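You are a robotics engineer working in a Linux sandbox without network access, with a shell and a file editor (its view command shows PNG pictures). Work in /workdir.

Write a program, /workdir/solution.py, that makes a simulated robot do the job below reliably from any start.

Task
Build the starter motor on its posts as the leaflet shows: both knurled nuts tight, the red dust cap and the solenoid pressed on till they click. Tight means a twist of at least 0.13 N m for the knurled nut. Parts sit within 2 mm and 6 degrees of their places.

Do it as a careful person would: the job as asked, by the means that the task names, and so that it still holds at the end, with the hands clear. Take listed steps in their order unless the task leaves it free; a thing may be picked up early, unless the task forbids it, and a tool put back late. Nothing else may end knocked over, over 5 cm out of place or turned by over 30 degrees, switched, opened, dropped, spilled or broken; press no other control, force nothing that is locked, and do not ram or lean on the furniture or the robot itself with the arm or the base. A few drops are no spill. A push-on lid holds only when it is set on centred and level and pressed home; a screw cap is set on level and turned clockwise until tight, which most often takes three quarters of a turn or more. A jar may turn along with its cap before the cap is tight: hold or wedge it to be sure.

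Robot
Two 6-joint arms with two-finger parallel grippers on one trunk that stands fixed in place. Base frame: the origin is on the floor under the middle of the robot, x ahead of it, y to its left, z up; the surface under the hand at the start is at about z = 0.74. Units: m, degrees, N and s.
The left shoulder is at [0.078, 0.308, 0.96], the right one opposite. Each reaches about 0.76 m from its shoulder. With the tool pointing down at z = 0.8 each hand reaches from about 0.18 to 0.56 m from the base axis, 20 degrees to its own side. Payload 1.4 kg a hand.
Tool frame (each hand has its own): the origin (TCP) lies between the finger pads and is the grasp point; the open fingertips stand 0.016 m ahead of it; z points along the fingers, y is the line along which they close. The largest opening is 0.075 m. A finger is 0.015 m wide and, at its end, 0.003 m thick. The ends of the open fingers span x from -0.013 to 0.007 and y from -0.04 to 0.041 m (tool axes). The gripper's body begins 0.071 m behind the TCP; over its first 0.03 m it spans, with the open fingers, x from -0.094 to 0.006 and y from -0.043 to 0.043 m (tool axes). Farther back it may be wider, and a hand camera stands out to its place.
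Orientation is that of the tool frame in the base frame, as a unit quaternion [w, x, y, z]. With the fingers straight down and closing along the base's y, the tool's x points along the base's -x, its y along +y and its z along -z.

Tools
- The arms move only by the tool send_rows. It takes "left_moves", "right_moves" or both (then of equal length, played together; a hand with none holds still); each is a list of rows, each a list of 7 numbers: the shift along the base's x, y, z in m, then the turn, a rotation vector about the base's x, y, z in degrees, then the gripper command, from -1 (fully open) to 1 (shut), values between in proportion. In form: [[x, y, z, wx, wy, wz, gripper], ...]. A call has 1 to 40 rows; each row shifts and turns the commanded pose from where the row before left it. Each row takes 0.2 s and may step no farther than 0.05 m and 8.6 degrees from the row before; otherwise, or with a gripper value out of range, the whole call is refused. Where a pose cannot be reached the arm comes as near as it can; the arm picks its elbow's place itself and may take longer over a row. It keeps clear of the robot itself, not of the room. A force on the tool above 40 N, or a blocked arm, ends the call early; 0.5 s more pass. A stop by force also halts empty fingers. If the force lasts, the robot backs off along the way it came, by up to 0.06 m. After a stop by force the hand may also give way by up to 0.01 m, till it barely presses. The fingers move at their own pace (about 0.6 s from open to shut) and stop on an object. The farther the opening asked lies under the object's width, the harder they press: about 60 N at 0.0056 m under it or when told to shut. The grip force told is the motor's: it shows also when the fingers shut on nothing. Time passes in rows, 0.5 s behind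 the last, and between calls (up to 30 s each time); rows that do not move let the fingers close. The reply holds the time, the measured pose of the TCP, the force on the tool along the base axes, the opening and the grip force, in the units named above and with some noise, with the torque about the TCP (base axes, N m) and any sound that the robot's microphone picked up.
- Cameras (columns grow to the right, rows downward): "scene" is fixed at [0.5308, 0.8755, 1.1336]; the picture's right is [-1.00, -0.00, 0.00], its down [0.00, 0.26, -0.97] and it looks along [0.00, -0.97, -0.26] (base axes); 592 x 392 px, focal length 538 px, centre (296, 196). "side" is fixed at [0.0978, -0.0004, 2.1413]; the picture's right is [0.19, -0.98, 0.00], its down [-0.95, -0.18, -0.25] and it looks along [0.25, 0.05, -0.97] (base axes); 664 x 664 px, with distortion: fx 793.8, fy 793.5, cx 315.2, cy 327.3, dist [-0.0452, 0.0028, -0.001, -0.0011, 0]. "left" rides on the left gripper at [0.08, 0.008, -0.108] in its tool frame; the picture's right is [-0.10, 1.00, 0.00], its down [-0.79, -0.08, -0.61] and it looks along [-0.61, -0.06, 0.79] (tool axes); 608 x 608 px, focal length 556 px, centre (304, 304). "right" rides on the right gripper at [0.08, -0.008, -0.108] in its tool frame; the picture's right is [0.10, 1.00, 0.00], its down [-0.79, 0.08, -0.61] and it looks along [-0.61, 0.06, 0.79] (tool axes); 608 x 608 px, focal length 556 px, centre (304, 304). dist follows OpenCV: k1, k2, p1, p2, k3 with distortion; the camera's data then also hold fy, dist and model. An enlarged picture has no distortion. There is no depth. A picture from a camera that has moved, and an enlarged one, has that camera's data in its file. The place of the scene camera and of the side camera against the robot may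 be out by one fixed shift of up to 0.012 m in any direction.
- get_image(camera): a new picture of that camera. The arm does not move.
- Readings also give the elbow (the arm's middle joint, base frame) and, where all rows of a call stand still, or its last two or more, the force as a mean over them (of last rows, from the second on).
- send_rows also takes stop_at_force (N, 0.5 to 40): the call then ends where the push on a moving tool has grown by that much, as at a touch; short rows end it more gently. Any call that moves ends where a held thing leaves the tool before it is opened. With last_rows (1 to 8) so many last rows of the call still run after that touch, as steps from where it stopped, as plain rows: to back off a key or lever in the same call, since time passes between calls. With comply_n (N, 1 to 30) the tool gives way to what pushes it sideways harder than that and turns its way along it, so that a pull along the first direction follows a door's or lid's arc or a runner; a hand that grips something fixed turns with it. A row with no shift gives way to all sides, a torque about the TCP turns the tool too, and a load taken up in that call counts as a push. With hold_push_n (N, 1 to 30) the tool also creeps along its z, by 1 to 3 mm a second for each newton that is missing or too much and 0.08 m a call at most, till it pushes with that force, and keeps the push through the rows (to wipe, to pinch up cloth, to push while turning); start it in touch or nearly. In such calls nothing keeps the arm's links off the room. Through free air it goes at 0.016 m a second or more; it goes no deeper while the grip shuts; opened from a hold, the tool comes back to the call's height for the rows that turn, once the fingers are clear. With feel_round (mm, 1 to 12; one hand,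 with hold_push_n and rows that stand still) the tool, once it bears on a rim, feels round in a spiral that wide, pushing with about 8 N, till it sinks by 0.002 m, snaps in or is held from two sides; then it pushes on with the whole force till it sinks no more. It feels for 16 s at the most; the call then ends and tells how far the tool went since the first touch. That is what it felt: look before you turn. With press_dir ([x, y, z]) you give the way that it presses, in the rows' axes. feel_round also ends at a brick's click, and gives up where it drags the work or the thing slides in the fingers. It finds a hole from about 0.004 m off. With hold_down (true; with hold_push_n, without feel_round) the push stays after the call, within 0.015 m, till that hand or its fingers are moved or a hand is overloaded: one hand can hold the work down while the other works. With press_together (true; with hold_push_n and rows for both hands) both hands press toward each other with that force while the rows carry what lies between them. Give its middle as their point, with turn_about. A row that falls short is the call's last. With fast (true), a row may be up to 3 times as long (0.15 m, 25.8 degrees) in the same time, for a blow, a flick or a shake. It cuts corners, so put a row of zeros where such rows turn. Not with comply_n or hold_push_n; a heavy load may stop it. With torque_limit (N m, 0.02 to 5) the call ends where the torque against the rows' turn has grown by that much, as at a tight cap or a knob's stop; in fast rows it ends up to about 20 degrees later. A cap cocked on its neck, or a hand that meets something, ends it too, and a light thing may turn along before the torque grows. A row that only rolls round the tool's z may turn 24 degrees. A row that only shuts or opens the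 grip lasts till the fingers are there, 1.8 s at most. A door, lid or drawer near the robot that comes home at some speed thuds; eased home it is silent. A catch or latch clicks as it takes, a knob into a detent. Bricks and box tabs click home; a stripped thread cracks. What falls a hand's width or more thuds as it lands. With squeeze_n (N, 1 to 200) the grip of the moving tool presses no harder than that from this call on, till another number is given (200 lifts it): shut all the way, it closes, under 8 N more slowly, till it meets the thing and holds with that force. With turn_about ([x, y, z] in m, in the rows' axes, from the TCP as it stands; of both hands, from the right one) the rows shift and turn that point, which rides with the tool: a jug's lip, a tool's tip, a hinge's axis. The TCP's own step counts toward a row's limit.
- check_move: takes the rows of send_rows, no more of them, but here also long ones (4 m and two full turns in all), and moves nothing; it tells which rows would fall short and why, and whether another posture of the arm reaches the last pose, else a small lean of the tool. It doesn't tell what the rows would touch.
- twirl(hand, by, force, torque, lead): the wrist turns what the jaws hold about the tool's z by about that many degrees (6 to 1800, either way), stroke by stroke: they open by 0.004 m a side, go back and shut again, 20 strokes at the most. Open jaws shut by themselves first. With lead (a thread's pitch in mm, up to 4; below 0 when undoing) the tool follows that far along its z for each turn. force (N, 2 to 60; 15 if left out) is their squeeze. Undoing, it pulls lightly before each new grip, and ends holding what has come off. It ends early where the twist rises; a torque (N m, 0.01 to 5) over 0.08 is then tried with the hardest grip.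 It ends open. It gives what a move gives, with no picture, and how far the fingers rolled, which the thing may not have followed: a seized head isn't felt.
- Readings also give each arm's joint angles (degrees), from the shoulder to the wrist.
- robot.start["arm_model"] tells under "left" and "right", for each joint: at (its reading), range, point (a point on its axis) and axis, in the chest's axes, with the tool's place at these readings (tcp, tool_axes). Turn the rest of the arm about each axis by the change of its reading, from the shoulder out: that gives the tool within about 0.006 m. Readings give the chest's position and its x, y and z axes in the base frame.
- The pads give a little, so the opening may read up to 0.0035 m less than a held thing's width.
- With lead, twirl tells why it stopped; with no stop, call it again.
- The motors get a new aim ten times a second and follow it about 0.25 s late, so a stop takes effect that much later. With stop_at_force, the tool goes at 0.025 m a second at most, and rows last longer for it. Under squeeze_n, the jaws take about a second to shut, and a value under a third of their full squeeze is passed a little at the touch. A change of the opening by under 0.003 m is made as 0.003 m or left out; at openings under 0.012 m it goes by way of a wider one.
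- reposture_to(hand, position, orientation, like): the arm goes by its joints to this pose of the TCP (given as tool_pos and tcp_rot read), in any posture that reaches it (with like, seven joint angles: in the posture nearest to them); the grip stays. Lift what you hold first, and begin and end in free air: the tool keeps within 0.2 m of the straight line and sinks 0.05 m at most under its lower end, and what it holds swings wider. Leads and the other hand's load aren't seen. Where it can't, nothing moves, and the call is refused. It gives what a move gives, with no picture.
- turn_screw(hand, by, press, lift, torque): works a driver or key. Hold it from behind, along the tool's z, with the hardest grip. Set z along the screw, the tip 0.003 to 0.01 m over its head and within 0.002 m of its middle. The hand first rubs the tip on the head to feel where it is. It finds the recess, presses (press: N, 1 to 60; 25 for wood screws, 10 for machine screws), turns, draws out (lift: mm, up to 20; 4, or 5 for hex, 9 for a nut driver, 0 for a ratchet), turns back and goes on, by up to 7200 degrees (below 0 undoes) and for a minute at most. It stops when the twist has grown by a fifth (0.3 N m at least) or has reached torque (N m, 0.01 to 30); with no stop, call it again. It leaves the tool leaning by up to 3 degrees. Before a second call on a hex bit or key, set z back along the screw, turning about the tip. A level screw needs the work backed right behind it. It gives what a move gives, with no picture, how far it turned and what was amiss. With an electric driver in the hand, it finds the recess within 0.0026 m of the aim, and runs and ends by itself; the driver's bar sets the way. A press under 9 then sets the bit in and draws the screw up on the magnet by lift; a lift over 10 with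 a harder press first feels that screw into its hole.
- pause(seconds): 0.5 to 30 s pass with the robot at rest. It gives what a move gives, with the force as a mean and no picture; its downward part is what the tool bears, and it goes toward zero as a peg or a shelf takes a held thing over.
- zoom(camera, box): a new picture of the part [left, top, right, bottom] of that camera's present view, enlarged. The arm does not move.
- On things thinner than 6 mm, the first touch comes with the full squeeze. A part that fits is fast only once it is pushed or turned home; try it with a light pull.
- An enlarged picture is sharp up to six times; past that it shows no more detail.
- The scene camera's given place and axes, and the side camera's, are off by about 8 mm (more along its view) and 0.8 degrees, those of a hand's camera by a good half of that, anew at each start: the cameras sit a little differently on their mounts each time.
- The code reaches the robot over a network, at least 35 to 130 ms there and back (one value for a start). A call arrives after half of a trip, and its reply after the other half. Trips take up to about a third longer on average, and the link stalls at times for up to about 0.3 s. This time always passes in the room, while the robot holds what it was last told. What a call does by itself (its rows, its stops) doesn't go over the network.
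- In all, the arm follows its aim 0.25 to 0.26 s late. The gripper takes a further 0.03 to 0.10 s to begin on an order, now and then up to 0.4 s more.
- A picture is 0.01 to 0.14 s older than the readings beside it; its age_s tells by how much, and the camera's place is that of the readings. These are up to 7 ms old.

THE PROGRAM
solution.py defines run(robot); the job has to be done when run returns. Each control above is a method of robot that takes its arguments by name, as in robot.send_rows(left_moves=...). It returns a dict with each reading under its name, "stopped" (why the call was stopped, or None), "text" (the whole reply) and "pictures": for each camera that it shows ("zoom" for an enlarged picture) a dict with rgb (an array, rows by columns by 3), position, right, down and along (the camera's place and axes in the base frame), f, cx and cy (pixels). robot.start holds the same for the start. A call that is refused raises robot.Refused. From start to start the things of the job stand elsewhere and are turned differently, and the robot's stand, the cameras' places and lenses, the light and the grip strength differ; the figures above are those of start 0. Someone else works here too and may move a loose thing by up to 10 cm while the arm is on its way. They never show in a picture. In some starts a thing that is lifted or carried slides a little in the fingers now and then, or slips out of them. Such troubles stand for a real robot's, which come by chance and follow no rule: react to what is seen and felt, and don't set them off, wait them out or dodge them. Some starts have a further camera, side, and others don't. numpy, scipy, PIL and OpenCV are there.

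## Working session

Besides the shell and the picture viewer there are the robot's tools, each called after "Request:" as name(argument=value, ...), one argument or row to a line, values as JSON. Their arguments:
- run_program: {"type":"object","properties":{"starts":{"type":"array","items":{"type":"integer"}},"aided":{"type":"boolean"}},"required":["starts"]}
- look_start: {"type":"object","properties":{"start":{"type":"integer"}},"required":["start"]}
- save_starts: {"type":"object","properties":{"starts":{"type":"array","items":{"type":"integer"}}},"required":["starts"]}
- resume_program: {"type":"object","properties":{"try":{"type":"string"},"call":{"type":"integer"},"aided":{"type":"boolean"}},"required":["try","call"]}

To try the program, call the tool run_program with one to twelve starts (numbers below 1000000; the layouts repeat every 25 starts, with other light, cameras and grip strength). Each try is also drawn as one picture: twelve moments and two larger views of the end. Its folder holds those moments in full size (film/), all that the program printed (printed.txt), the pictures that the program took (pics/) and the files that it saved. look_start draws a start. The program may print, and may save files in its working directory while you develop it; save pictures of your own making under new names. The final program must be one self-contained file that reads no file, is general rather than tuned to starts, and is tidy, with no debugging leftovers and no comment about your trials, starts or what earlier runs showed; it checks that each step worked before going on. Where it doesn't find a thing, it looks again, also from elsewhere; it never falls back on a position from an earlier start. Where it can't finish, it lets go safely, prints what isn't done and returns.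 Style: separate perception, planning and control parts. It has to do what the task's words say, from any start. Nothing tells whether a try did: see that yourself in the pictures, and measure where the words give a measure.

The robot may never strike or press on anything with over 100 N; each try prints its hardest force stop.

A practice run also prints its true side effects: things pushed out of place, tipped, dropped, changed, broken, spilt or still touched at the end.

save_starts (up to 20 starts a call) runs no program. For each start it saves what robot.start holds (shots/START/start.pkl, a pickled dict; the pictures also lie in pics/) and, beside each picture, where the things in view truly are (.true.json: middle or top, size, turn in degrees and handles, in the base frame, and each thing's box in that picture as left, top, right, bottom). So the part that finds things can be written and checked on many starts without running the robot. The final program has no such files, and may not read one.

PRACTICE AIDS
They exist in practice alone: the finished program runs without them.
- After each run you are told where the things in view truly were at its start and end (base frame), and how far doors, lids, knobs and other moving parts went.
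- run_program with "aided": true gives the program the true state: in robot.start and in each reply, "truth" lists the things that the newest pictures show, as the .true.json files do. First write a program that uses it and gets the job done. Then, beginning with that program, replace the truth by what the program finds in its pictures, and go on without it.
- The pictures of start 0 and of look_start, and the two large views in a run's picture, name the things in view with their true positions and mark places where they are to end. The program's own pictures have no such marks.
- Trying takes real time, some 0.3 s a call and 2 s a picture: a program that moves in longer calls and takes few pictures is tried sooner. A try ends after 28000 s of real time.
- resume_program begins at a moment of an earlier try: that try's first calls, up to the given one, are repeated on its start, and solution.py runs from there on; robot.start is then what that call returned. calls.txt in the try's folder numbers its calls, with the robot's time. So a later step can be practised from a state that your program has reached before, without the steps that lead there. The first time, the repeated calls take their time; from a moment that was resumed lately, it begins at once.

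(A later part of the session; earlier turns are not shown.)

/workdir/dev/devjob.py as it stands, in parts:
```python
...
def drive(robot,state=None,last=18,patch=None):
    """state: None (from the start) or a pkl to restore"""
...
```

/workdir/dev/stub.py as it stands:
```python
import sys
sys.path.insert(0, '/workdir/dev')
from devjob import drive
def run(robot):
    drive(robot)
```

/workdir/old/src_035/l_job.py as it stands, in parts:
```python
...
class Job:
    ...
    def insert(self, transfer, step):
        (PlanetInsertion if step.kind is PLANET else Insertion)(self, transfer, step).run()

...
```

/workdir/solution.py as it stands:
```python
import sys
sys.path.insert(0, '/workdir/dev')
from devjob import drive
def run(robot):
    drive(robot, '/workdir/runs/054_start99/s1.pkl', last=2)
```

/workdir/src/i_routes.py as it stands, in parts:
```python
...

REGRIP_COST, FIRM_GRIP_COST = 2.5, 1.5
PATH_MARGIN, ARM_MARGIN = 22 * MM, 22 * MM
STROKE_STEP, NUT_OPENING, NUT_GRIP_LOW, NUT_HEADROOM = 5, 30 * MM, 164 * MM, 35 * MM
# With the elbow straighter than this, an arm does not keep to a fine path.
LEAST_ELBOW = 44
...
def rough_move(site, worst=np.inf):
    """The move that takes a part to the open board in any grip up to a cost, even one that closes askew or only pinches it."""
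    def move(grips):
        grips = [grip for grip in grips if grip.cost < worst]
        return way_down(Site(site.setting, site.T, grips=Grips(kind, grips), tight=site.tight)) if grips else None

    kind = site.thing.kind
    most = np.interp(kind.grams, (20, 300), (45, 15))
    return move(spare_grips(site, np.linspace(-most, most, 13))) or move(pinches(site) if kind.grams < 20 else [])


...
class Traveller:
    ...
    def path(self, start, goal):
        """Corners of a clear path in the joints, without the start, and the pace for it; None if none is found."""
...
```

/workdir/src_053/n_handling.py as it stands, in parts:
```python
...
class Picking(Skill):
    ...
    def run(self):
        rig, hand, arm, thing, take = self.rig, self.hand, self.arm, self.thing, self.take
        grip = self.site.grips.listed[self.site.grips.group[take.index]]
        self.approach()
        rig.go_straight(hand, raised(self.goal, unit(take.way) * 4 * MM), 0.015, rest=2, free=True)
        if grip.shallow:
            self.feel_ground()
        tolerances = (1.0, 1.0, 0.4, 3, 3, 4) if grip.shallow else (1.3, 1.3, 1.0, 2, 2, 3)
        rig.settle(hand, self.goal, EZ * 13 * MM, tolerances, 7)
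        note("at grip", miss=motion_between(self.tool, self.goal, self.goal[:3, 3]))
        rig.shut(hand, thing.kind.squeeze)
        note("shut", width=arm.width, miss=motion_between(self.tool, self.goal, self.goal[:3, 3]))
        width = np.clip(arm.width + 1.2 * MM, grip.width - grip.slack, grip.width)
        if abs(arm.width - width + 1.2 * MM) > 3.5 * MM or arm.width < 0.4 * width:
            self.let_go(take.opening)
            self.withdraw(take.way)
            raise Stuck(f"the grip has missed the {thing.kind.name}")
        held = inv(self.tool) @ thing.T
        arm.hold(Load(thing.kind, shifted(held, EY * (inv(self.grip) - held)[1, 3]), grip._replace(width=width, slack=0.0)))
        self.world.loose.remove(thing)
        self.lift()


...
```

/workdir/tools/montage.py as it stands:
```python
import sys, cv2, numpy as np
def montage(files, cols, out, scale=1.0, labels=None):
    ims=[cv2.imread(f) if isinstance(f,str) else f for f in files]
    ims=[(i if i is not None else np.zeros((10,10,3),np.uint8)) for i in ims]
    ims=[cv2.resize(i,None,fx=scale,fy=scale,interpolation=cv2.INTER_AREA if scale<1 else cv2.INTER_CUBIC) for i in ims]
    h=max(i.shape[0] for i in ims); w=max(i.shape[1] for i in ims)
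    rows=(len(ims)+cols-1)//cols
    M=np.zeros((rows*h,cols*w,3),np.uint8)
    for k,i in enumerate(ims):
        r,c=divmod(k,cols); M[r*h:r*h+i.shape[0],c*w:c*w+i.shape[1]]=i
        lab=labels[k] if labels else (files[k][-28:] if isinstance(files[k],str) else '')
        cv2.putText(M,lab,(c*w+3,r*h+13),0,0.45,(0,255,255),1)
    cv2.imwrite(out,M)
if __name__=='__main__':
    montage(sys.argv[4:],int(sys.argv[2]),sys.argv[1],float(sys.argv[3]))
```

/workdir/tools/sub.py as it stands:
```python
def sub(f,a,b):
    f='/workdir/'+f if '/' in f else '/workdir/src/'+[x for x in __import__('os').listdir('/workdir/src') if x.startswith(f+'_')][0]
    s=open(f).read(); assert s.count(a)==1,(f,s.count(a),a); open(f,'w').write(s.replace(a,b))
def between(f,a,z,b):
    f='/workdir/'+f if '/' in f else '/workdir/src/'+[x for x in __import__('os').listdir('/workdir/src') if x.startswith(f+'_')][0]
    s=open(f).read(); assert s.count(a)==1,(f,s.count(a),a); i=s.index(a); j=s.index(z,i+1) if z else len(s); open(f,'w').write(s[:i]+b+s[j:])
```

```bash
cd /workdir && cp solution_053.py solution.py && cut -c1-220 runs/055_start99/notes.txt | head -90; ls runs/055_start99/n | grep jpg | head -40
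```

```text
STEP s1 call 78 t 167 real 1 in calls 1 cpu 0 MB 93
 75 166.7 == kind field frame hand left cost 1.3 tilt 60.0 lift 0.0 direct False
 76 197.6 locate score [0.86] n [100] moved [-0.32  0.21  0.13  0.08  0.22  0.  ] paint 0.85
 77 200.2 at grip miss [ 0.52  0.55 -0.42  0.29 -0.05  0.28]
 78 201.8 shut width 0.0592 miss [ 0.76 -0.11  0.09  0.16 -0.11  0.14]
 79 203.0 lifted lag 6.3548642092034955 strain [-0.06 -0.77 -0.13  0.75 -0.08 -0.03]
 80 204.2 lifted lag 4.404039164336086 strain [-0.07 -0.38 -0.14  0.16 -0.31 -0.12]
 81 219.9 set over 1.633910460650423 strain [ 0.12  0.37  0.25 -0.03  0.3  -0.03]
 82 222.6 == kind shift fork hand left cost 6.3 tilt 61.69962276660357 lift 0.0 direct False
 83 243.4 locate score [0.59] n [184] moved [ 1.64 -3.45  0.28  0.67  1.2   3.23] paint 0.78
 84 252.2 at grip miss [-0.79  0.17 -1.02  0.76  0.71  0.77]
 85 254.2 shut width 0.0067 miss [ -4.67   2.74 -11.29   1.46   1.85   1.17]
 86 256.5 TROUBLE trouble the grip has missed the shift fork
 87 256.5 == kind shift fork hand left cost 8.1 tilt 63.49718357334956 lift 0.0 direct False
 88 274.4 locate score [0.46] n [138] moved [ 2.44  2.94 -0.05  0.82 -1.7  -0.88] paint 0.34
 89 274.4 TROUBLE trouble the shift fork is not where it was
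 90 294.0 candidate kind shift fork credit 0.55 at [673.53  49.67 748.11] score [0.62 0.55 0.78] n [198 206 194]
 91 294.0 candidate kind shift fork credit 0.16 at [779.76 -35.9  747.2 ] score [0.2  0.41 0.36] n [134  70  52]
 92 294.0 candidate kind shift fork credit 0.16 at [785.83 -74.85 746.92] score [0.25] n [121]
 93 294.0 found missing [] doubtful [('shift fork', np.float64(0.55))]
 94 307.0 candidate kind shift fork credit 0.52 at [674.69  50.18 746.71] score [0.74 0.57 0.63] n [203 208 198]
 95 307.0 candidate kind shift fork credit 0.08 at [782.8  146.47 746.89] score [0.54 0.07 0.78] n [13 87 31]
 96 307.0 candidate kind shift fork credit 0.32 at [771.42   4.16 748.49] score [0.3  0.31 0.34] n [138 177 182]
 97 307.0 candidate kind shift fork credit 0.28 at [766.81   4.07 746.37] score [0.26 0.38 0.4 ] n [145 129 146]
 98 307.0 candidate kind shift fork credit 0.34 at [760.    46.15 746.48] score [0.39 0.41 0.36] n [140 143 141]
 99 307.0 found missing [] doubtful []
100 307.0 found missing [] doubtful []
FOUND shift fork 0.52 [675  50 747] t0
101 307.0 == kind shift fork hand left cost 4.2 tilt 45.198038823319735 lift 0.0 direct False
102 318.0 locate score [0.62] n [208] moved [ 0.29  2.42 -0.21 -0.19 -0.67  0.03] paint 0.68
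103 323.8 locate score [0.28] n [172] moved [ 3.21 -3.36  0.49  0.51 -0.93  1.1 ] paint 0.63
104 326.5 at grip miss [ 0.04  0.02  0.56  0.12 -0.14 -0.08]
105 328.0 shut width 0.0067 miss [ 0.46 -0.41  1.99  0.08  0.1  -0.06]
106 329.0 lifted lag 1.531346412773981 strain [ 0.    0.26 -0.6   0.84 -0.19  0.12]
107 330.0 lifted lag 3.8925554848470822 strain [-0.05  0.05 -0.91  0.76 -0.31  0.1 ]
108 337.9 set over -2.5452486635485494 strain [-0.09  0.21 -0.16 -0.07  0.07 -0.06]
109 338.9 set over -4.498121875076699 strain [-0.1   0.1  -0.11  0.06  0.05 -0.07]
110 339.9 set over -4.530204116883096 strain [-0.13  0.32 -0.12  0.37  0.04 -0.06]
111 342.0 == kind shift fork hand right cost 2.8 tilt 40.0 lift 0.008 direct True
112 352.4 locate score [0.07] n [169] moved [-2.91  1.63  0.    0.52  0.36  1.23] paint 0.0
113 352.4 TROUBLE trouble the shift fork is not where it was
114 370.3 still there? kind ring gear credit 0.79 score [0.8  0.76 0.8 ] n [400 396 385]
115 370.3 still there? kind brush plate credit 0.77 score [0.81 0.78 0.76] n [291 285 253]
116 370.3 still there? kind end bracket credit 0.75 score [0.75 0.75 0.75] n [292 292 143]
117 370.3 still there? kind planet carrier credit 0.73 score [0.79 0.67] n [349 357]
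118 370.3 still there? kind planet gear credit 0.69 score [0.62 0.71 0.74] n [113 112 110]
119 370.3 still there? kind planet gear credit 0.72 score [0.57 0.74 0.84] n [113 112 104]
120 370.3 candidate kind shift fork credit 0.77 at [397.35  -0.6  758.59] score [0.83 0.75 0.74] n [205 203 204]
121 370.3 found missing [] doubtful []
122 370.3 found missing [] doubtful []
123 370.3 found missing [] doubtful []
FOUND shift fork 0.77 [397  -1 759] t0
124 370.3 == kind shift fork hand right cost 2.8 tilt 40.0 lift 0.008 direct True
125 378.9 locate score [0.8] n [168] moved [-0.81  2.87  0.24  0.84 -0.29 -0.11] paint 0.33
126 381.4 at grip miss [ 0.3  -0.26 -0.74  0.07 -0.16 -0.44]
127 383.1 shut width 0.0109 miss [ 0.05  0.36 -0.49  0.15 -0.24 -0.34]
128 384.1 lifted lag 7.344446057105157 strain [-0.3  -0.64 -0.05 -0.45 -0.2  -0.16]
129 385.3 lifted lag 5.117739386890544 strain [-0.29 -0.38 -0.19 -0.03 -0.01 -0.16]
130 398.3 load score [0.77 0.81] n [142 156] anchors [0.81 0.78] moved [ 0.06 -2.34  1.37 -0.19 -0.1   0.05]
131 398.3 miss miss [ -0.24  -0.27 -10.     0.57   0.52  -0.33] foot [-0.59  1.17 71.7 ]
132 403.9 load score [0.8  0.78] n [140 164] anchors [0.81 0.78] moved [-0.03 -0.02 -0.06  0.08  0.04  0.02]
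133 403.9 miss miss [-1.57 -1.02 -1.15  0.5   0.05  0.06] foot [-1.35  2.49 62.85]
134 406.2 load score [0.79 0.8 ] n [142 165] anchors [0.82 0.78] moved [-0.03  0.08 -0.04  0.1   0.04 -0.03]
135 406.2 miss miss [-0.26 -0.34  0.01  0.55 -0.31  0.28] foot [-0.66  1.18 61.69]
136 407.6 swing foot [-0.47 -0.13 57.81] strain [-0.21  0.28  0.11 -0.06  0.05 -0.08]
137 408.5 swing foot [ 0.27 -1.01 53.29] strain [-0.2  -0.15  0.2  -0.09 -0.04  0.02]
138 408.5 load score [0.71 0.81] n [ 99 159] anchors [0.81 0.77] moved [ 0.03  0.19  0.16 -0.01  0.11  0.03]
139 408.5 miss miss [ 0.8   0.03  0.53  0.9  -1.28  0.14] foot [ 0.04 -0.8  53.97]
140 410.1 load score [0.71 0.8 ] n [ 96 158] anchors [0.8  0.77] moved [ 0.02 -0.03  0.02 -0.15 -0.08  0.12]
141 410.1 miss miss [ 0.05  0.11  0.56  1.06 -0.73 -0.58] foot [ 0.11 -0.05 53.94]
142 412.6 after score [0.71 0.76] n [ 94 143] moved [-0.41  0.1   0.09  0.39  0.06 -0.86] anchors [0.81 0.78] paint 0.65
STEP s2 call 203 t 413 real 260 in calls 181 cpu 80 MB 286
STEP end call 203 t 413 real 260 in calls 181 cpu 80 MB 286
076_locate.jpg
083_locate.jpg
088_locate.jpg
102_locate.jpg
103_locate.jpg
112_locate.jpg
125_locate.jpg
130_load.jpg
132_load.jpg
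134_load.jpg
138_load.jpg
140_load.jpg
142_after.jpg
```

```bash
cd /workdir && python3 tools/montage.py scratch/m.jpg 2 1 runs/055_start99/n/083_locate.jpg runs/055_start99/n/088_locate.jpg runs/055_start99/n/102_locate.jpg runs/055_start99/n/103_locate.jpg; cat scratch/t_log.py; cd scratch; python3 t_log.py 055_start99 100 116 left
```

```text
import sys; sys.path[:0]=['/workdir/src','/workdir/dev']
import pickle, numpy as np
def show(run, a, b, hand):
    L=pickle.load(open(f'/workdir/runs/{run}/log.pkl','rb'))
    for e in L:
        r=e['reply']; kw=e['kw']
        if a<=e['n']<=b and 't' in r:
            mv=np.array(kw.get(hand+'_moves') or [[0]*7])
            print(e['n'],e['call'],round(r['t'],1),len(mv),np.round(mv[:,:3].sum(0)*1000,1),{k:v for k,v in kw.items() if 'moves' not in k and k not in('position','orientation','like')},r[hand+'_tool_pos'],r[hand+'_width'],r[hand+'_grasp_force'],r[hand+'_wrist_force'],r.get('stopped'), r.get('sound'))
if __name__=='__main__': show(sys.argv[1],int(sys.argv[2]),int(sys.argv[3]),sys.argv[4])
100 send_rows 247.2 2 [-7.3  2.1 -8.7] {} [0.6679, 0.0642, 0.7604] 0.047 0.0 [-0.6, 0.9, 2.1] None None
101 send_rows 248.1 2 [-1.1  0.7 -0.9] {} [0.6679, 0.0643, 0.7602] 0.047 0.1 [4.6, -0.4, 1.7] None None
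102 send_rows 249.1 2 [-1.1  0.3 -0.7] {} [0.6674, 0.0642, 0.7602] 0.047 0.0 [1.6, 0.3, 1.7] None None
103 send_rows 250.1 2 [-0.9  0.4 -0.6] {} [0.6674, 0.0642, 0.76] 0.047 0.1 [3.2, 0.2, 3.7] None None
104 send_rows 251.2 2 [-0.9  0.3 -0.6] {} [0.6669, 0.0646, 0.7606] 0.047 0.1 [6.0, -1.2, 1.3] None None
105 send_rows 252.2 2 [-0.9  0.3 -0.6] {} [0.6667, 0.0646, 0.7603] 0.047 0.2 [4.6, -1.1, 3.0] None None
106 send_rows 254.2 2 [3.7 0.7 5.4] {'squeeze_n': 40} [0.6709, 0.0635, 0.7706] 0.0067 41.4 [6.5, -2.4, 3.0] None None
107 send_rows 255.3 2 [0. 0. 0.] {} [0.6651, 0.0643, 0.7638] 0.0467 0.0 [0.3, 0.3, 1.9] None None
108 send_rows 256.5 3 [10.4 11.7 49.4] {} [0.6639, 0.0773, 0.7829] 0.0467 0.1 [3.0, -2.4, -1.4] None None
109 send_rows 273.2 1 [0. 0. 0.] {} [0.6656, 0.0772, 0.7854] 0.0435 0.1 [6.7, -1.2, -1.3] None None
110 send_rows 274.4 3 [ -4.    1.5 -24. ] {} [0.6701, 0.0779, 0.7842] 0.0435 0.1 [-3.6, 0.6, 1.2] None None
112 send_rows 275.6 2 [0. 0. 0.] {} [0.67, 0.078, 0.784] 0.0435 0.1 [-3.0, 0.3, 1.3] None None
113 send_rows 277.6 7 [ 26.9  -6.3 199.6] {} [0.6894, 0.0746, 0.9567] 0.0435 0.1 [0.6, 1.1, -1.6] None None
114 send_rows 281.2 15 [-407.2  344.    69.7] {} [0.2886, 0.4165, 1.0398] 0.0435 0.0 [2.2, 0.5, 0.6] None None
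115 send_rows 282.4 1 [0 0 0] {} [0.2885, 0.4164, 1.0398] 0.0435 0.0 [2.7, 1.2, 0.9] None None
116 send_rows 286.6 1 [0 0 0] {} [0.2884, 0.4165, 1.0397] 0.0435 0.1 [1.1, 0.4, 0.4] None None
```

View /workdir/scratch/m.jpg

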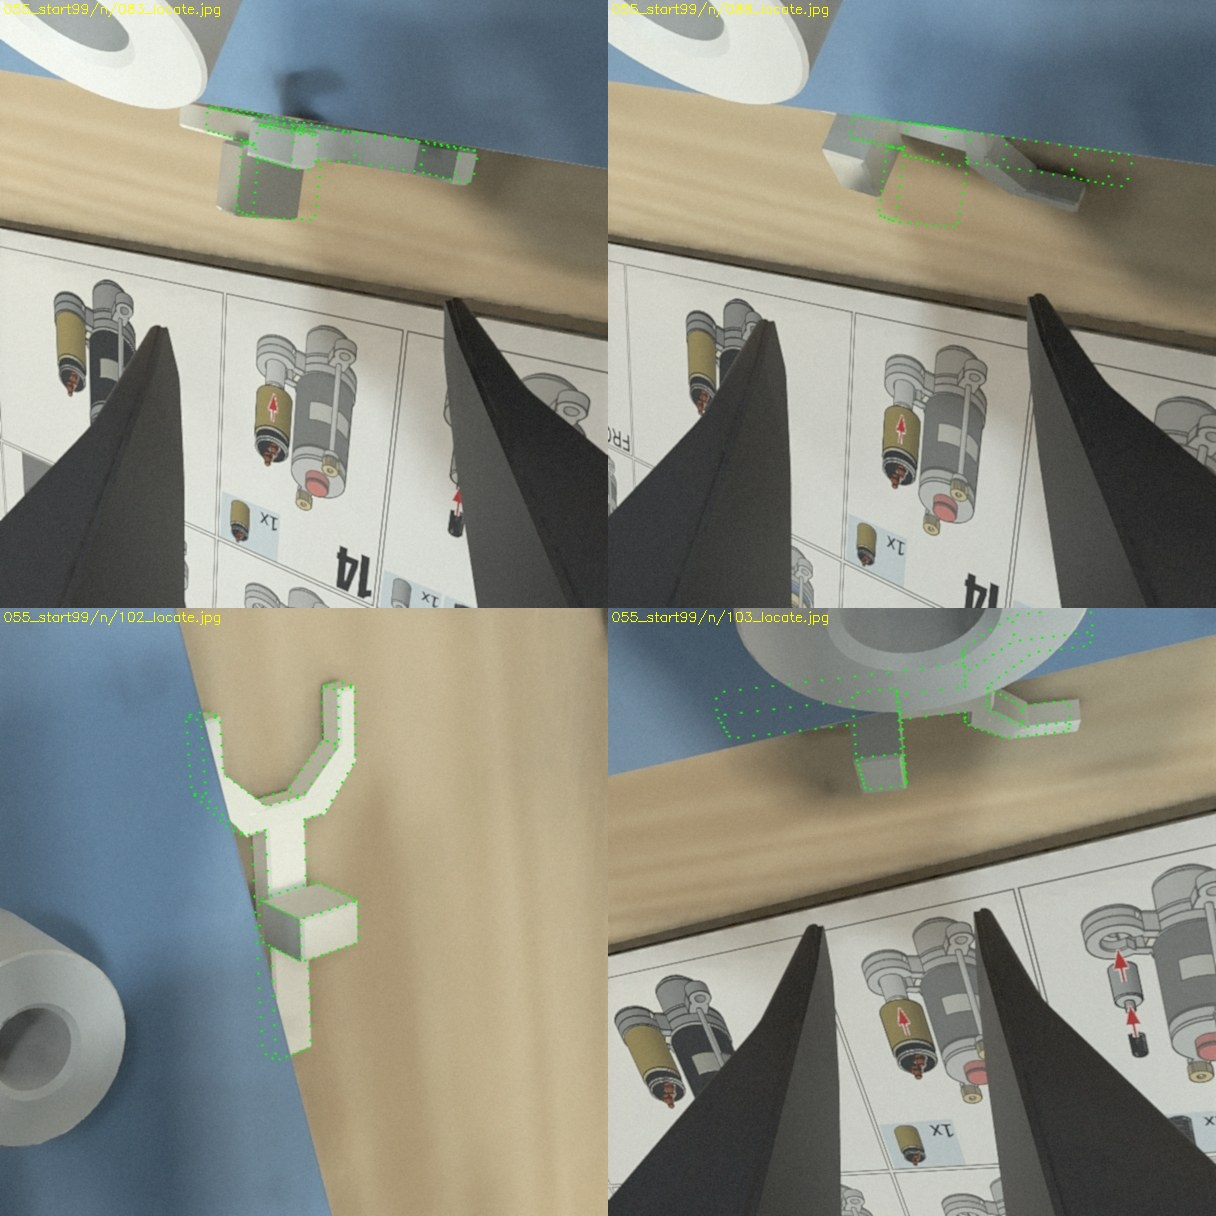

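```bash
cd /workdir && python3 - <<'E'
import sys; sys.path.insert(0,'tools')
from sub import *
sub('n','''        width = np.clip(arm.width + 1.2 * MM, grip.width - grip.slack, grip.width)
''','''        may_turn = grip.slack > 0 and thing.kind.grams < LIGHT_GRAMS
        width = np.clip(arm.width + 1.2 * MM, min(grip.width - grip.slack, 6 * MM if may_turn else np.inf), grip.width)
''')
sub('i','kind.grams < 20 else []','kind.grams < LIGHT_GRAMS else []')
sub('i','np.interp(kind.grams, (20, 300), (45, 15))','np.interp(kind.grams, (LIGHT_GRAMS, 300), (45, 15))')
sub('i','REGRIP_COST, FIRM_GRIP_COST = 2.5, 1.5\n','REGRIP_COST, FIRM_GRIP_COST = 2.5, 1.5\n# A part that is lighter than this turns in closing fingers, and is held by whatever of it comes between them.\nLIGHT_GRAMS = 20\n')
E
grep -n "def shut" -A22 src/j_arms.py; grep -n "def check_loads\|def take_reply" -A22 src/j_arms.py | head -60
cat > solution.py <<'E'
import sys
sys.path.insert(0, '/workdir/dev')
from devjob import drive
def run(robot):
    drive(robot, last=2)
E
```

```text
271:    def shut(self, hand, squeeze):
272-        self.play({hand: [self.arms[hand].slack_aim()]}, rest=1, grip=1.0, squeeze_n=squeeze)
273-
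274-
275-def in_metres(tolerances):
276-    return np.r_[np.array(tolerances[:3]) * MM, np.radians(tolerances[3:])]
277-
278-
279-def surest_step(rates, miss, way):
280-    """The step of the joints that is likeliest to end near the goal, given how each joint that moves will scatter."""
281-    options = []
282-    for joints in JOINT_SETS:
283-        used, step = rates[:, joints], np.zeros(6)
284-        step[joints] = np.linalg.solve(used.T @ used + 0.3 * np.eye(joints.sum()), used.T @ miss)
285-        scatter = rates * joints * (STEP_SCATTER + 0.04 * (step * way <= 0) + 0.04 * np.abs(step))
286-        spread, left = scatter @ scatter.T + 0.25 * np.eye(6), miss - rates @ step
287-        if np.abs(step[joints]).min() > 0.06 or joints.all():
288-            options.append((left @ np.linalg.solve(spread, left) + np.linalg.slogdet(spread)[1], step))
289-    return min(options, key=lambda option: option[0])[1]
142:    def take_reply(self, reply, aims=None):
143-        self.reply = reply
144-        for hand, arm in self.arms.items():
145-            arm.read(reply, (aims or {}).get(hand, ()))
146-
147-    def rebase(self, hand):
148-        arm = self.arms[hand]
149-        arm.told, arm.way, arm.push, arm.astray = arm.q.copy(), np.zeros(6), 0.0, True
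150-        arm.aim = arm.q - arm.give(arm.q, EZ * arm.weight)
151-
152-    def resync(self, hand):
153-        """Gives an arm in free air its order anew, whole, after a move that fell short left that order in doubt."""
154-        arm = self.arms[hand]
155-        arm.aim, arm.way = arm.q.copy(), np.zeros(6)
156-        order = arm.order_for(arm.aim)
157-        tool = arm_chain(hand, order, AS_READ)[0]
158-        try:
159-            self.take_reply(self.robot.reposture_to(hand=hand, position=tool[:3, 3].tolist(), like=np.insert(order, 2, 0).tolist(),
160-                                                    orientation=np.roll(Rotation.from_matrix(tool[:3, :3]).as_quat(), 1).tolist()))
161-            arm.told, arm.bias, arm.astray = order, np.zeros(6), False
162-        except self.robot.Refused:
163-            arm.aim = arm.told - arm.give(arm.q, EZ * arm.weight)
164-
```

```bash
cd /workdir && cp dev/stub.py solution.py && df -h /workdir | tail -1
```

```text
/dev/vda        252G  6.4G   75G   8% /
```

Request:
run_program(
  starts=[24,49,74,99],
)

```text
start 24: the program ran to its end; ended at 1827 s after 1270 calls; force stops 0; side effects: none; picture: runs/056_start24/film.png
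truly, at the start (base frame, m): pinion drive middle [0.604, -0.378, 0.761], turned 162.0 degrees; shift fork middle [0.66, 0.065, 0.757], turned -63.0 degrees; ring gear middle [0.361, 0.177, 0.762], turned -104.0 degrees; planet carrier middle [0.316, 0.003, 0.773], turned -178.0 degrees; planet gear middle [0.31, -0.064, 0.744], turned 125.0 degrees; planet gear middle [0.348, -0.32, 0.747], turned -90.0 degrees; planet gear middle [0.379, -0.045, 0.756], turned -111.0 degrees; gear cover plate middle [0.38, -0.208, 0.758], turned -32.0 degrees; starter armature middle [0.518, 0.258, 0.791], turned 35.0 degrees; field frame middle [0.643, 0.157, 0.792], turned 37.0 degrees; brush plate middle [0.502, 0.043, 0.759], turned 139.0 degrees; end bracket middle [0.497, 0.168, 0.764], turned -90.0 degrees; solenoid plunger middle [0.683, -0.108, 0.751], turned -90.0 degrees; return spring middle [0.41, -0.35, 0.751], turned 155.0 degrees; knurled nut middle [0.424, -0.298, 0.758], turned 104.0 degrees; knurled nut middle [0.7, -0.207, 0.746], turned -65.0 degrees
truly, at the end (base frame, m): pinion drive middle [0.477, -0.045, 0.785], turned -111.0 degrees; shift fork middle [0.476, -0.072, 0.807], turned -91.0 degrees; ring gear middle [0.477, -0.045, 0.817], turned -168.0 degrees; planet carrier middle [0.477, -0.045, 0.79], turned 152.0 degrees; planet gear middle [0.49, -0.045, 0.819], turned -121.0 degrees; planet gear middle [0.469, -0.033, 0.819], turned 67.0 degrees; gear cover plate middle [0.477, -0.045, 0.83], turned -72.0 degrees; starter armature middle [0.477, -0.046, 0.866], turned 30.0 degrees; field frame middle [0.477, -0.045, 0.856], turned -91.0 degrees; brush plate middle [0.477, -0.046, 0.899], turned 180.0 degrees; end bracket middle [0.477,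 -0.045, 0.91], turned -90.0 degrees; solenoid plunger middle [0.477, -0.103, 0.829], turned -123.0 degrees; knurled nut middle [0.515, -0.045, 0.918], turned 127.0 degrees; knurled nut middle [0.439, -0.045, 0.917], turned -99.0 degrees; dust cap middle [0.477, -0.045, 0.919], turned 91.0 degrees; starter solenoid coil middle [0.477, -0.103, 0.853], turned -90.0 degrees
Trying again, since the grip has missed the shift fork.
Trying again, since the shift fork is not where it was.
Trying again, since the planet gear lies too deep in the hand.
Trying again, since the planet gear does not catch its pin.
Trying again, since the field frame lies otherwise than was planned for.
Trying again, since the solenoid plunger has left the hand.
Trying again, since the solenoid lies otherwise than was planned for.
Trying again, since the solenoid lies otherwise than was planned for.

start 49: the program ran to its end; ended at 2208 s after 1359 calls; force stops 0; side effects: none; picture: runs/056_start49/film.png
truly, at the start (base frame, m): pinion drive middle [0.604, -0.378, 0.761], turned 162.0 degrees; shift fork middle [0.66, 0.065, 0.757], turned -63.0 degrees; ring gear middle [0.361, 0.177, 0.762], turned -104.0 degrees; planet carrier middle [0.316, 0.003, 0.773], turned -178.0 degrees; planet gear middle [0.31, -0.064, 0.744], turned 125.0 degrees; planet gear middle [0.348, -0.32, 0.747], turned -90.0 degrees; planet gear middle [0.379, -0.045, 0.756], turned -111.0 degrees; gear cover plate middle [0.38, -0.208, 0.758], turned -32.0 degrees; starter armature middle [0.518, 0.258, 0.791], turned 35.0 degrees; field frame middle [0.643, 0.157, 0.792], turned 37.0 degrees; brush plate middle [0.502, 0.043, 0.759], turned 139.0 degrees; end bracket middle [0.497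, 0.168, 0.764], turned -90.0 degrees; solenoid plunger middle [0.683, -0.108, 0.751], turned -90.0 degrees; return spring middle [0.41, -0.35, 0.751], turned 155.0 degrees; knurled nut middle [0.424, -0.298, 0.758], turned 104.0 degrees; knurled nut middle [0.7, -0.207, 0.746], turned -65.0 degrees
truly, at the end (base frame, m): pinion drive middle [0.477, -0.044, 0.785], turned -110.0 degrees; shift fork middle [0.477, -0.073, 0.807], turned -90.0 degrees; ring gear middle [0.477, -0.045, 0.817], turned -164.0 degrees; planet carrier middle [0.477, -0.044, 0.79], turned 149.0 degrees; planet gear middle [0.49, -0.045, 0.819], turned -62.0 degrees; planet gear middle [0.47, -0.033, 0.819], turned 39.0 degrees; starter armature middle [0.476, -0.045, 0.866], turned 23.0 degrees; field frame middle [0.477, -0.044, 0.856], turned -90.0 degrees; brush plate middle [0.477, -0.045, 0.899], turned -179.0 degrees; end bracket middle [0.477, -0.045, 0.91], turned -90.0 degrees; solenoid plunger middle [0.477, -0.102, 0.829], turned -139.0 degrees; return spring middle [0.477, -0.103, 0.852], turned 169.0 degrees; knurled nut middle [0.515, -0.045, 0.918], turned 129.0 degrees; knurled nut middle [0.439, -0.045, 0.917], turned -90.0 degrees; dust cap middle [0.477, -0.045, 0.919], turned 93.0 degrees; starter solenoid coil middle [0.477, -0.103, 0.853], turned 90.0 degrees
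Trying again, since the hand has met something.
Trying again, since the hand has met something.
Trying again, since the grip has missed the shift fork.
Trying again, since the grip has missed the shift fork.
Trying again, since a move was cut short.
Trying again, since the shift fork is not where it was.
Trying again, since the shift fork is not where it was.
Trying again, since the shift fork can't be found.
Trying again, since the shift fork is not where it was.
Trying again, since the shift fork can't be gripped where it seems to lie.
Trying again, since the shift fork lies otherwise than was planned for.
Trying again, since the brush plate has left the hand.
Trying again, since a move was cut short.
Trying again, since the solenoid is not where it was.

start 74: the program ran to its end; ended at 1768 s after 1105 calls; force stops 0; side effects: none; picture: runs/056_start74/film.png
truly, at the start (base frame, m): pinion drive middle [0.604, -0.378, 0.761], turned 161.0 degrees; shift fork middle [0.66, 0.065, 0.757], turned -63.0 degrees; ring gear middle [0.361, 0.177, 0.762], turned -104.0 degrees; planet carrier middle [0.316, 0.003, 0.773], turned -178.0 degrees; planet gear middle [0.31, -0.064, 0.744], turned 125.0 degrees; planet gear middle [0.348, -0.321, 0.747], turned -90.0 degrees; planet gear middle [0.379, -0.045, 0.756], turned -111.0 degrees; gear cover plate middle [0.38, -0.208, 0.758], turned -32.0 degrees; starter armature middle [0.518, 0.258, 0.791], turned 35.0 degrees; field frame middle [0.643, 0.157, 0.792], turned 37.0 degrees; brush plate middle [0.502, 0.043, 0.759], turned 139.0 degrees; end bracket middle [0.497, 0.168, 0.764], turned -90.0 degrees; solenoid plunger middle [0.683, -0.108, 0.751], turned -90.0 degrees; return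 spring middle [0.41, -0.35, 0.751], turned 155.0 degrees; knurled nut middle [0.424, -0.298, 0.758], turned 104.0 degrees; knurled nut middle [0.7, -0.207, 0.746], turned -65.0 degrees
truly, at the end (base frame, m): pinion drive middle [0.477, -0.045, 0.785], turned -105.0 degrees; shift fork middle [0.477, -0.073, 0.807], turned -91.0 degrees; ring gear middle [0.477, -0.045, 0.817], turned -73.0 degrees; planet carrier middle [0.477, -0.045, 0.79], turned 149.0 degrees; planet gear middle [0.49, -0.045, 0.819], turned -83.0 degrees; planet gear middle [0.47, -0.033, 0.819], turned 23.0 degrees; gear cover plate middle [0.477, -0.045, 0.83], turned -65.0 degrees; starter armature middle [0.477, -0.045, 0.866], turned 28.0 degrees; field frame middle [0.477, -0.046, 0.856], turned -91.0 degrees; brush plate middle [0.477, -0.046, 0.899], turned -180.0 degrees; end bracket middle [0.477, -0.046, 0.91], turned -90.0 degrees; solenoid plunger middle [0.477, -0.103, 0.829], turned -134.0 degrees; knurled nut middle [0.515, -0.045, 0.918], turned 134.0 degrees; knurled nut middle [0.439, -0.045, 0.917], turned -95.0 degrees; dust cap middle [0.477, -0.046, 0.919], turned 88.0 degrees; starter solenoid coil middle [0.477, -0.103, 0.853], turned -89.0 degrees
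Trying again, since the shift fork is not where it was.
Trying again, since the solenoid lies otherwise than was planned for.

start 99: the program ran to its end; ended at 1713 s after 1112 calls; force stops 0; side effects: none; picture: runs/056_start99/film.png
truly, at the start (base frame, m): pinion drive middle [0.604, -0.378, 0.761], turned 161.0 degrees; shift fork middle [0.66, 0.065, 0.757], turned -63.0 degrees; ring gear middle [0.361, 0.177, 0.762], turned -104.0 degrees; planet carrier middle [0.316, 0.003, 0.773], turned -178.0 degrees; planet gear middle [0.31, -0.064, 0.744], turned 125.0 degrees; planet gear middle [0.348, -0.321, 0.747], turned -90.0 degrees; planet gear middle [0.379, -0.045, 0.756], turned -111.0 degrees; gear cover plate middle [0.38, -0.208, 0.758], turned -32.0 degrees; starter armature middle [0.518, 0.258, 0.791], turned 35.0 degrees; field frame middle [0.643, 0.157, 0.792], turned 37.0 degrees; brush plate middle [0.502, 0.043, 0.759], turned 139.0 degrees; end bracket middle [0.497, 0.168, 0.764], turned -90.0 degrees; solenoid plunger middle [0.683, -0.108, 0.751], turned -90.0 degrees; return spring middle [0.41, -0.35, 0.751], turned 155.0 degrees; knurled nut middle [0.424, -0.298, 0.758], turned 104.0 degrees; knurled nut middle [0.7, -0.207, 0.746], turned -65.0 degrees
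truly, at the end (base frame, m): pinion drive middle [0.477, -0.045, 0.785], turned -109.0 degrees; shift fork middle [0.477, -0.073, 0.807], turned -89.0 degrees; ring gear middle [0.477, -0.046, 0.817], turned -170.0 degrees; planet carrier middle [0.477, -0.045, 0.79], turned 152.0 degrees; planet gear middle [0.49, -0.045, 0.819], turned -37.0 degrees; planet gear middle [0.47, -0.057, 0.819], turned 128.0 degrees; planet gear middle [0.47, -0.034, 0.819], turned 22.0 degrees; gear cover plate middle [0.477, -0.046, 0.83], turned -65.0 degrees; starter armature middle [0.477, -0.046, 0.866], turned 19.0 degrees; field frame middle [0.477, -0.046, 0.856], turned -90.0 degrees; brush plate middle [0.477, -0.046, 0.899], turned 180.0 degrees; end bracket middle [0.477, -0.046, 0.91], turned -90.0 degrees; solenoid plunger middle [0.476, -0.103, 0.829], turned -131.0 degrees; knurled nut middle [0.515, -0.045, 0.918], turned 137.0 degrees; knurled nut middle [0.439, -0.045, 0.917], turned -87.0 degrees; dust cap middle [0.477, -0.046, 0.919], turned 89.0 degrees
Trying again, since the shift fork is not where it was.
Trying again, since there is no clear way.
Trying again, since the hand has met something.
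Trying again, since the solenoid is not where it was.
```

```bash
cd /workdir && python3 tools/build.py solution_056.py && python3 tools/lint.py solution_056.py; cp solution_056.py solution.py; rm -rf src_056; cp -r src src_056; grep -n "^SOLENOID" -A8 src/d_parts.py; for s in 24 49 74 99; do tail -2 runs/056_start$s/notes.txt | cut -c1-200; done; grep -n -B6 -A1 "met something\|cut short\|no clear way" runs/056_start49/notes.txt runs/056_start99/notes.txt | cut -c18-230
```

```text
4250 lines; longest 156
unused local __init__ layer 1825
unused local check hand 2486
unused local check group 2486
unused local goes_in depth 3876
136:SOLENOID = Kind("solenoid", [Tube(21, 0, 48, "brass", 11.35, (0.3, 0.3, 2)), Tube(20, 48, 62, "black", 0, (0, 2))]
137-                + [prism([heading(a)[:2] * 6.4 + (k * 10, 0) for a in range(0, 360, 60)], 62, 65.8, "copper") for k in (-1, 1)]
138-                + [Tube(3.4, 65.8, 72.6, "copper", at=(k * 10, 0)) for k in (-1, 1)], [Hold(42, 0, 48)], 300, period=180, squeeze=60)
139-HOLDERS = Shape([Tube(13.7, -0.8, top, "white", 5.5, (0, 0.5, 0, 0.8), at=at) for at, top in (((133.2, -80.3), 40.7), ((124.5, 120.1), 20.7))])
140-LEAFLET = Shape([Block(*([(x + dx, y, z) for x, y, z in ((0, -210, 2), (0, 210, 2), (149, 210, 259), (149, -210, 259))]
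141-                         for dx in (4, 0)), "white")])
142-KINDS = (PINION, FORK, RING, CARRIER, PLANET, COVER, ARMATURE, FRAME, BRUSH_PLATE, BRACKET, CAP, NUT, PLUNGER, SPRING,
143-         SOLENOID)
144-
DONE
STEP end call 1270 t 1827 real 3291 in calls 2959 cpu 276 MB 382
DONE
STEP end call 1359 t 2208 real 3577 in calls 3072 cpu 447 MB 396
DONE
STEP end call 1105 t 1768 real 3107 in calls 2812 cpu 246 MB 372
DONE
STEP end call 1112 t 1713 real 3359 in calls 3041 cpu 259 MB 369
notes.txt-86- 83 223.7 lifted lag 6.179504968541458 strain [ 0.04 -0.74  0.26 -0.11 -0.04  0.07]
notes.txt-87- 84 224.8 lifted lag 2.47708781223968 strain [ 0.04 -0.55  0.67 -0.26 -0.06  0.05]
notes.txt-88- 85 240.8 set over 1.3828597597682624 strain [-0.07  0.5  -0.09 -0.03 -0.13  0.03]
notes.txt-89- 86 243.3 == kind shift fork hand left cost 9.2 tilt 58.22558958274985 lift 0.0 direct False
notes.txt-90- 87 265.3 locate score [0.36] n [126] moved [ 3.97 -6.03  0.47  0.18 -0.12  0.06] paint 0.78
notes.txt-91- 88 273.0 blocked strain [-0.05  3.36 -1.89  6.36  0.26 -0.16]
notes.txt:92: 89 274.0 TROUBLE trouble the hand has met something
notes.txt-93- 90 275.5 == kind shift fork hand left cost 10.3 tilt 64.19563025364704 lift 0.0 direct False
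notes.txt-94- 91 294.7 locate score [0.47] n [181] moved [ 1.97 -5.58  0.57 -0.68  0.93  0.22] paint 0.83
notes.txt-95- 92 297.2 blocked strain [ 0.36  1.85 -0.6   1.09 -0.08 -0.05]
notes.txt:96: 93 298.1 TROUBLE trouble the hand has met something
notes.txt-97- 94 299.5 == kind shift fork hand left cost 9.7 tilt 66.17720633001241 lift 0.0 direct False

notes.txt-105-102 350.0 shut width 0.0 miss [-2.03  0.07 -2.87 -0.42  0.72 -0.53]
notes.txt-106-103 352.4 TROUBLE trouble the grip has missed the shift fork
notes.txt-107-104 352.4 == kind shift fork hand left cost 10.0 tilt 66.25149096176133 lift 0.0 direct False
notes.txt-108-105 370.2 locate score [0.43] n [157] moved [-0.5   2.23 -0.14 -1.14 -3.26 -2.93] paint 0.44
notes.txt-109-106 373.9 at grip miss [-0.79  0.    0.48  0.16  0.09  0.63]
notes.txt-110-107 376.6 stopped text ['stopped in row 2 (left hand): the held thing left the tool; the commanded pose is now the measured one']
notes.txt:111:108 376.6 TROUBLE trouble a move was cut short
notes.txt-112-109 379.3 == kind shift fork hand left cost 10.7 tilt 61.945516606238044 lift 0.0 direct False

notes.txt-615-591 1924.2 turn at 18 h -0.32 w 0.0159 T 0.04 s6 0.39 heard snap
notes.txt-616-592 1925.1 turn at 21 h -0.37 w 0.0159 T 0.08 s6 0.41 heard snap
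notes.txt-617-593 1926.1 turn at 24 h -0.41 w 0.0159 T 0.12 s6 0.21 heard snap
notes.txt-618-594 1927.2 turn at 26 h -0.43 w 0.0159 T 0.08 s6 0.48 heard snap
notes.txt-619-595 1930.4 nut score [0.87 0.81] n [120  97] moved [ 0.21  0.17 -0.29 -0.03  0.18 -0.01] anchors [0.75 0.77]
notes.txt-620-596 1936.0 stopped text ['stopped in row 2 (right hand): the held thing left the tool; the commanded pose is now the measured one']
notes.txt:621:597 1936.0 TROUBLE trouble a move was cut short
notes.txt-622-598 1943.7 nut score [0.87 0.85] n [117 105] moved [ 0.21  0.18 -0.28 -0.14  0.17 -0.01] anchors [0.77 0.77]

notes.txt-190-183 540.0 swing foot [ 0.2  -0.27 68.09] strain [ 0.07  0.38  0.41 -0.08  0.03  0.11]
notes.txt-191-184 540.0 load score [0.74 0.8 ] n [175 146] anchors [0.81 0.76] moved [-0.05 -0.04  0.1  -0.62  0.16 -0.15]
notes.txt-192-185 540.0 caught? foot [-0.18 -0.15 68.37] tilt 1.548553083344985 last 68.47968331249702
notes.txt-193-186 543.5 after score [0.83 0.73] n [213 114] moved [-0.11 -0.08  0.12 -0.8   0.22 17.94] anchors [0.77 0.79] paint 0.82
notes.txt-194-STEP s5 call 297 t 544 real 679 in calls 460 cpu 158 MB 369
notes.txt-195-187 543.5 == kind planet gear hand right cost 5.0 tilt -20.0 lift 0.01 direct True
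notes.txt:196:188 552.4 TROUBLE trouble there is no clear way
notes.txt-197-189 561.4 == kind planet gear hand right cost 5.0 tilt -20.0 lift 0.01 direct True

notes.txt-288-277 805.5 swing foot [ 0.23 -0.51 61.96] strain [ 0.15  0.07  0.35 -0.3   0.2   0.19]
notes.txt-289-278 807.9 after score [0.69 0.78] n [285 222] moved [ 0.15  0.01  0.34  0.27  0.04 -5.3 ] anchors [0.7  0.86] paint 0.82
notes.txt-290-STEP s9 call 484 t 808 real 1017 in calls 761 cpu 195 MB 369
notes.txt-291-279 807.9 == kind field frame hand right cost 1.0 tilt 30.0 lift 0.0 direct True
notes.txt-292-280 819.4 locate score [0.84] n [517] moved [-4.25  1.57  0.11 -0.02 -0.1   0.02] paint 0.76
notes.txt-293-281 821.1 blocked strain [ 0.6   2.71  1.92 -2.01  1.02 -0.11]
notes.txt:294:282 822.0 TROUBLE trouble the hand has met something
notes.txt-295-283 823.0 == kind field frame hand right cost 1.2 tilt 40.0 lift 0.0 direct True
```

```bash
cd /workdir && for s in 24 74 99; do echo "--- $s"; awk '/STEP s1 /,/STEP s2 /' runs/056_start$s/notes.txt | grep -v "candidate\|still there\|found missing\|load score\|miss miss\|swing\|lifted\|set over" | cut -c1-200; done
```

```text
--- 24
STEP s1 call 74 t 165 real 204 in calls 102 cpu 59 MB 382
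 78 164.6 == kind field frame hand left cost 1.4 tilt 60.0 lift 0.0 direct False
 79 197.3 locate score [0.89] n [108] moved [-0.09 -0.45 -0.1  -0.01  0.05 -0.  ] paint 0.85
 80 200.8 at grip miss [-0.29  0.05 -0.44  0.3  -0.11  0.08]
 81 202.5 shut width 0.0591 miss [-0.36 -0.11 -0.55  0.24 -0.14  0.11]
 85 222.1 == kind shift fork hand left cost 9.1 tilt 58.22558958274985 lift 0.0 direct False
 86 243.9 locate score [0.47] n [188] moved [ 5.41 -4.07  0.36 -0.51 -0.97  2.3 ] paint 0.74
 87 252.6 at grip miss [-1.8   0.67 -2.96  1.4   0.96  0.92]
 88 254.8 shut width 0.0 miss [-1.16  0.19  2.76  1.25  1.09  0.76]
 89 257.3 TROUBLE trouble the grip has missed the shift fork
 90 257.3 == kind shift fork hand left cost 8.7 tilt 61.77267475592225 lift 0.0 direct False
 91 277.3 locate score [0.55] n [187] moved [-0.26 -4.    0.15  0.67 -0.72 -0.78] paint 0.65
 92 284.1 at grip miss [ 0.94  0.    0.36  1.26 -0.13  1.51]
 93 286.3 shut width 0.007 miss [-1.29  8.24 -7.89  2.73  0.76  2.35]
 97 300.2 == kind shift fork hand left cost 1.7 tilt 0.0 lift 0.0 direct False
 98 312.8 locate score [0.14] n [205] moved [-6.35 -0.45 -0.08 -1.02  0.42  4.18] paint 0.25
 99 312.8 TROUBLE trouble the shift fork is not where it was
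FOUND shift fork 0.74 [390  49 759] t0
110 329.8 == kind shift fork hand right cost 2.8 tilt 40.0 lift 0.008 direct True
111 335.9 locate score [0.8] n [184] moved [-1.1   0.31  0.04 -0.23  0.35  0.11] paint 0.58
112 340.8 locate score [0.71] n [168] moved [ 0.21  1.48  0.38  0.86 -0.25  0.1 ] paint 0.38
113 343.5 at grip miss [ 1.18  0.31 -0.57  0.52  0.45  0.34]
114 345.3 shut width 0.0108 miss [ 1.21  0.04 -0.45  0.51  0.48  0.31]
124 368.9 after score [0.6  0.75] n [ 91 114] moved [-0.5   0.08  0.17  0.25 -0.19 -0.72] anchors [0.78 0.79] paint 0.66
STEP s2 call 172 t 369 real 439 in calls 245 cpu 136 MB 382
--- 74
STEP s1 call 86 t 197 real 248 in calls 143 cpu 62 MB 372
 82 196.7 == kind field frame hand left cost 1.1 tilt 40.0 lift 0.0 direct False
 83 229.6 locate score [0.83] n [360] moved [-0.98 -0.31  0.38  0.02  0.06  1.11] paint 0.81
 84 232.7 at grip miss [ 0.3  -0.51 -0.67 -0.   -0.2  -0.32]
 85 234.4 shut width 0.0594 miss [-0.45 -1.06  0.01 -0.04  0.08 -0.4 ]
 89 250.9 == kind shift fork hand left cost 6.3 tilt 61.69962276660357 lift 0.0 direct False
 90 273.1 locate score [0.54] n [175] moved [ 1.98 -3.07  0.68  0.85  0.36  3.06] paint 0.68
 91 278.4 at grip miss [-0.34  0.86  0.16  0.93  0.52  0.66]
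 92 280.6 shut width 0.0128 miss [-0.34  0.85  0.95  0.89  0.4   0.68]
 97 305.0 == kind shift fork hand right cost 3.0 tilt -10.0 lift 0.008 direct True
 98 321.6 locate score [0.2] n [208] moved [ 0.87  5.5  -0.14 -0.77 -0.23  2.22] paint 0.23
 99 321.6 TROUBLE trouble the shift fork is not where it was
FOUND shift fork 0.79 [ 394 -138  759] t0
108 342.4 == kind shift fork hand right cost 3.2 tilt 40.0 lift 0.008 direct True
109 347.7 locate score [0.83] n [201] moved [-0.99 -1.19  0.37  0.67 -0.25  0.15] paint 0.85
110 353.6 locate score [0.76] n [169] moved [-2.05  2.04  0.26  0.76  0.15 -0.16] paint 0.34
111 359.9 at grip miss [ 0.72 -0.05  0.69  0.05 -0.5  -0.35]
112 361.6 shut width 0.011 miss [ 0.45 -0.18 -0.03  0.07 -0.54 -0.36]
128 396.0 after score [0.68 0.81] n [ 86 128] moved [-0.05 -0.08  0.06  0.23 -0.12 -0.48] anchors [0.8 0.8] paint 0.61
STEP s2 call 182 t 396 real 476 in calls 302 cpu 124 MB 372
--- 99
STEP s1 call 86 t 174 real 218 in calls 110 cpu 64 MB 369
 79 174.5 == kind field frame hand left cost 1.3 tilt 60.0 lift 0.0 direct False
 80 207.2 locate score [0.88] n [101] moved [ 0.23 -0.56  0.11  0.06  0.25  0.  ] paint 0.85
 81 209.8 at grip miss [-0.6   0.38 -0.89 -0.42 -0.01  0.03]
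 82 211.5 shut width 0.0592 miss [-0.73  0.06 -1.08 -0.31  0.05 -0.18]
 86 232.1 == kind shift fork hand left cost 6.2 tilt 61.69962276660357 lift 0.0 direct False
 87 254.3 locate score [0.44] n [188] moved [ 2.82 -4.85  0.1  -0.04  0.82 -0.75] paint 0.77
 88 263.3 at grip miss [-1.99  0.87 -2.24  0.15  1.18  0.02]
 89 265.3 shut width 0.0122 miss [ 3.25 -0.74  2.31 -0.18 -0.32 -0.05]
 93 277.7 == kind shift fork hand left cost 1.7 tilt 0.0 lift 0.0 direct False
 94 291.6 locate score [0.09] n [202] moved [-3.57 -7.08 -0.05 -0.31  0.07  1.11] paint 0.26
 95 291.6 TROUBLE trouble the shift fork is not where it was
 96 309.1 stopped text ["right hand out of reach, approached as far as the arm can: row 5 (row 5: the arm would meet the robot's body; short by 0.017 m and 1.0 degrees)"]
FOUND shift fork 0.75 [403  34 759] t0
107 318.5 == kind shift fork hand right cost 2.8 tilt 40.0 lift 0.008 direct True
108 332.4 locate score [0.84] n [201] moved [-1.83  2.6  -0.31  0.69 -0.18 -0.13] paint 0.61
109 340.7 locate score [0.77] n [169] moved [ 0.51  0.79  0.15  0.73 -0.07  0.29] paint 0.33
110 343.4 at grip miss [ 0.39  0.1   0.29  0.4  -0.02 -0.37]
111 344.9 shut width 0.0109 miss [-0.09  0.67 -0.09  0.31 -0.17 -0.31]
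123 374.9 after score [0.66 0.79] n [86 54] moved [-0.09 -0.33  0.    0.81 -0.27  0.36] anchors [0.82 0.75] paint 0.52
STEP s2 call 177 t 375 real 458 in calls 265 cpu 132 MB 369
```

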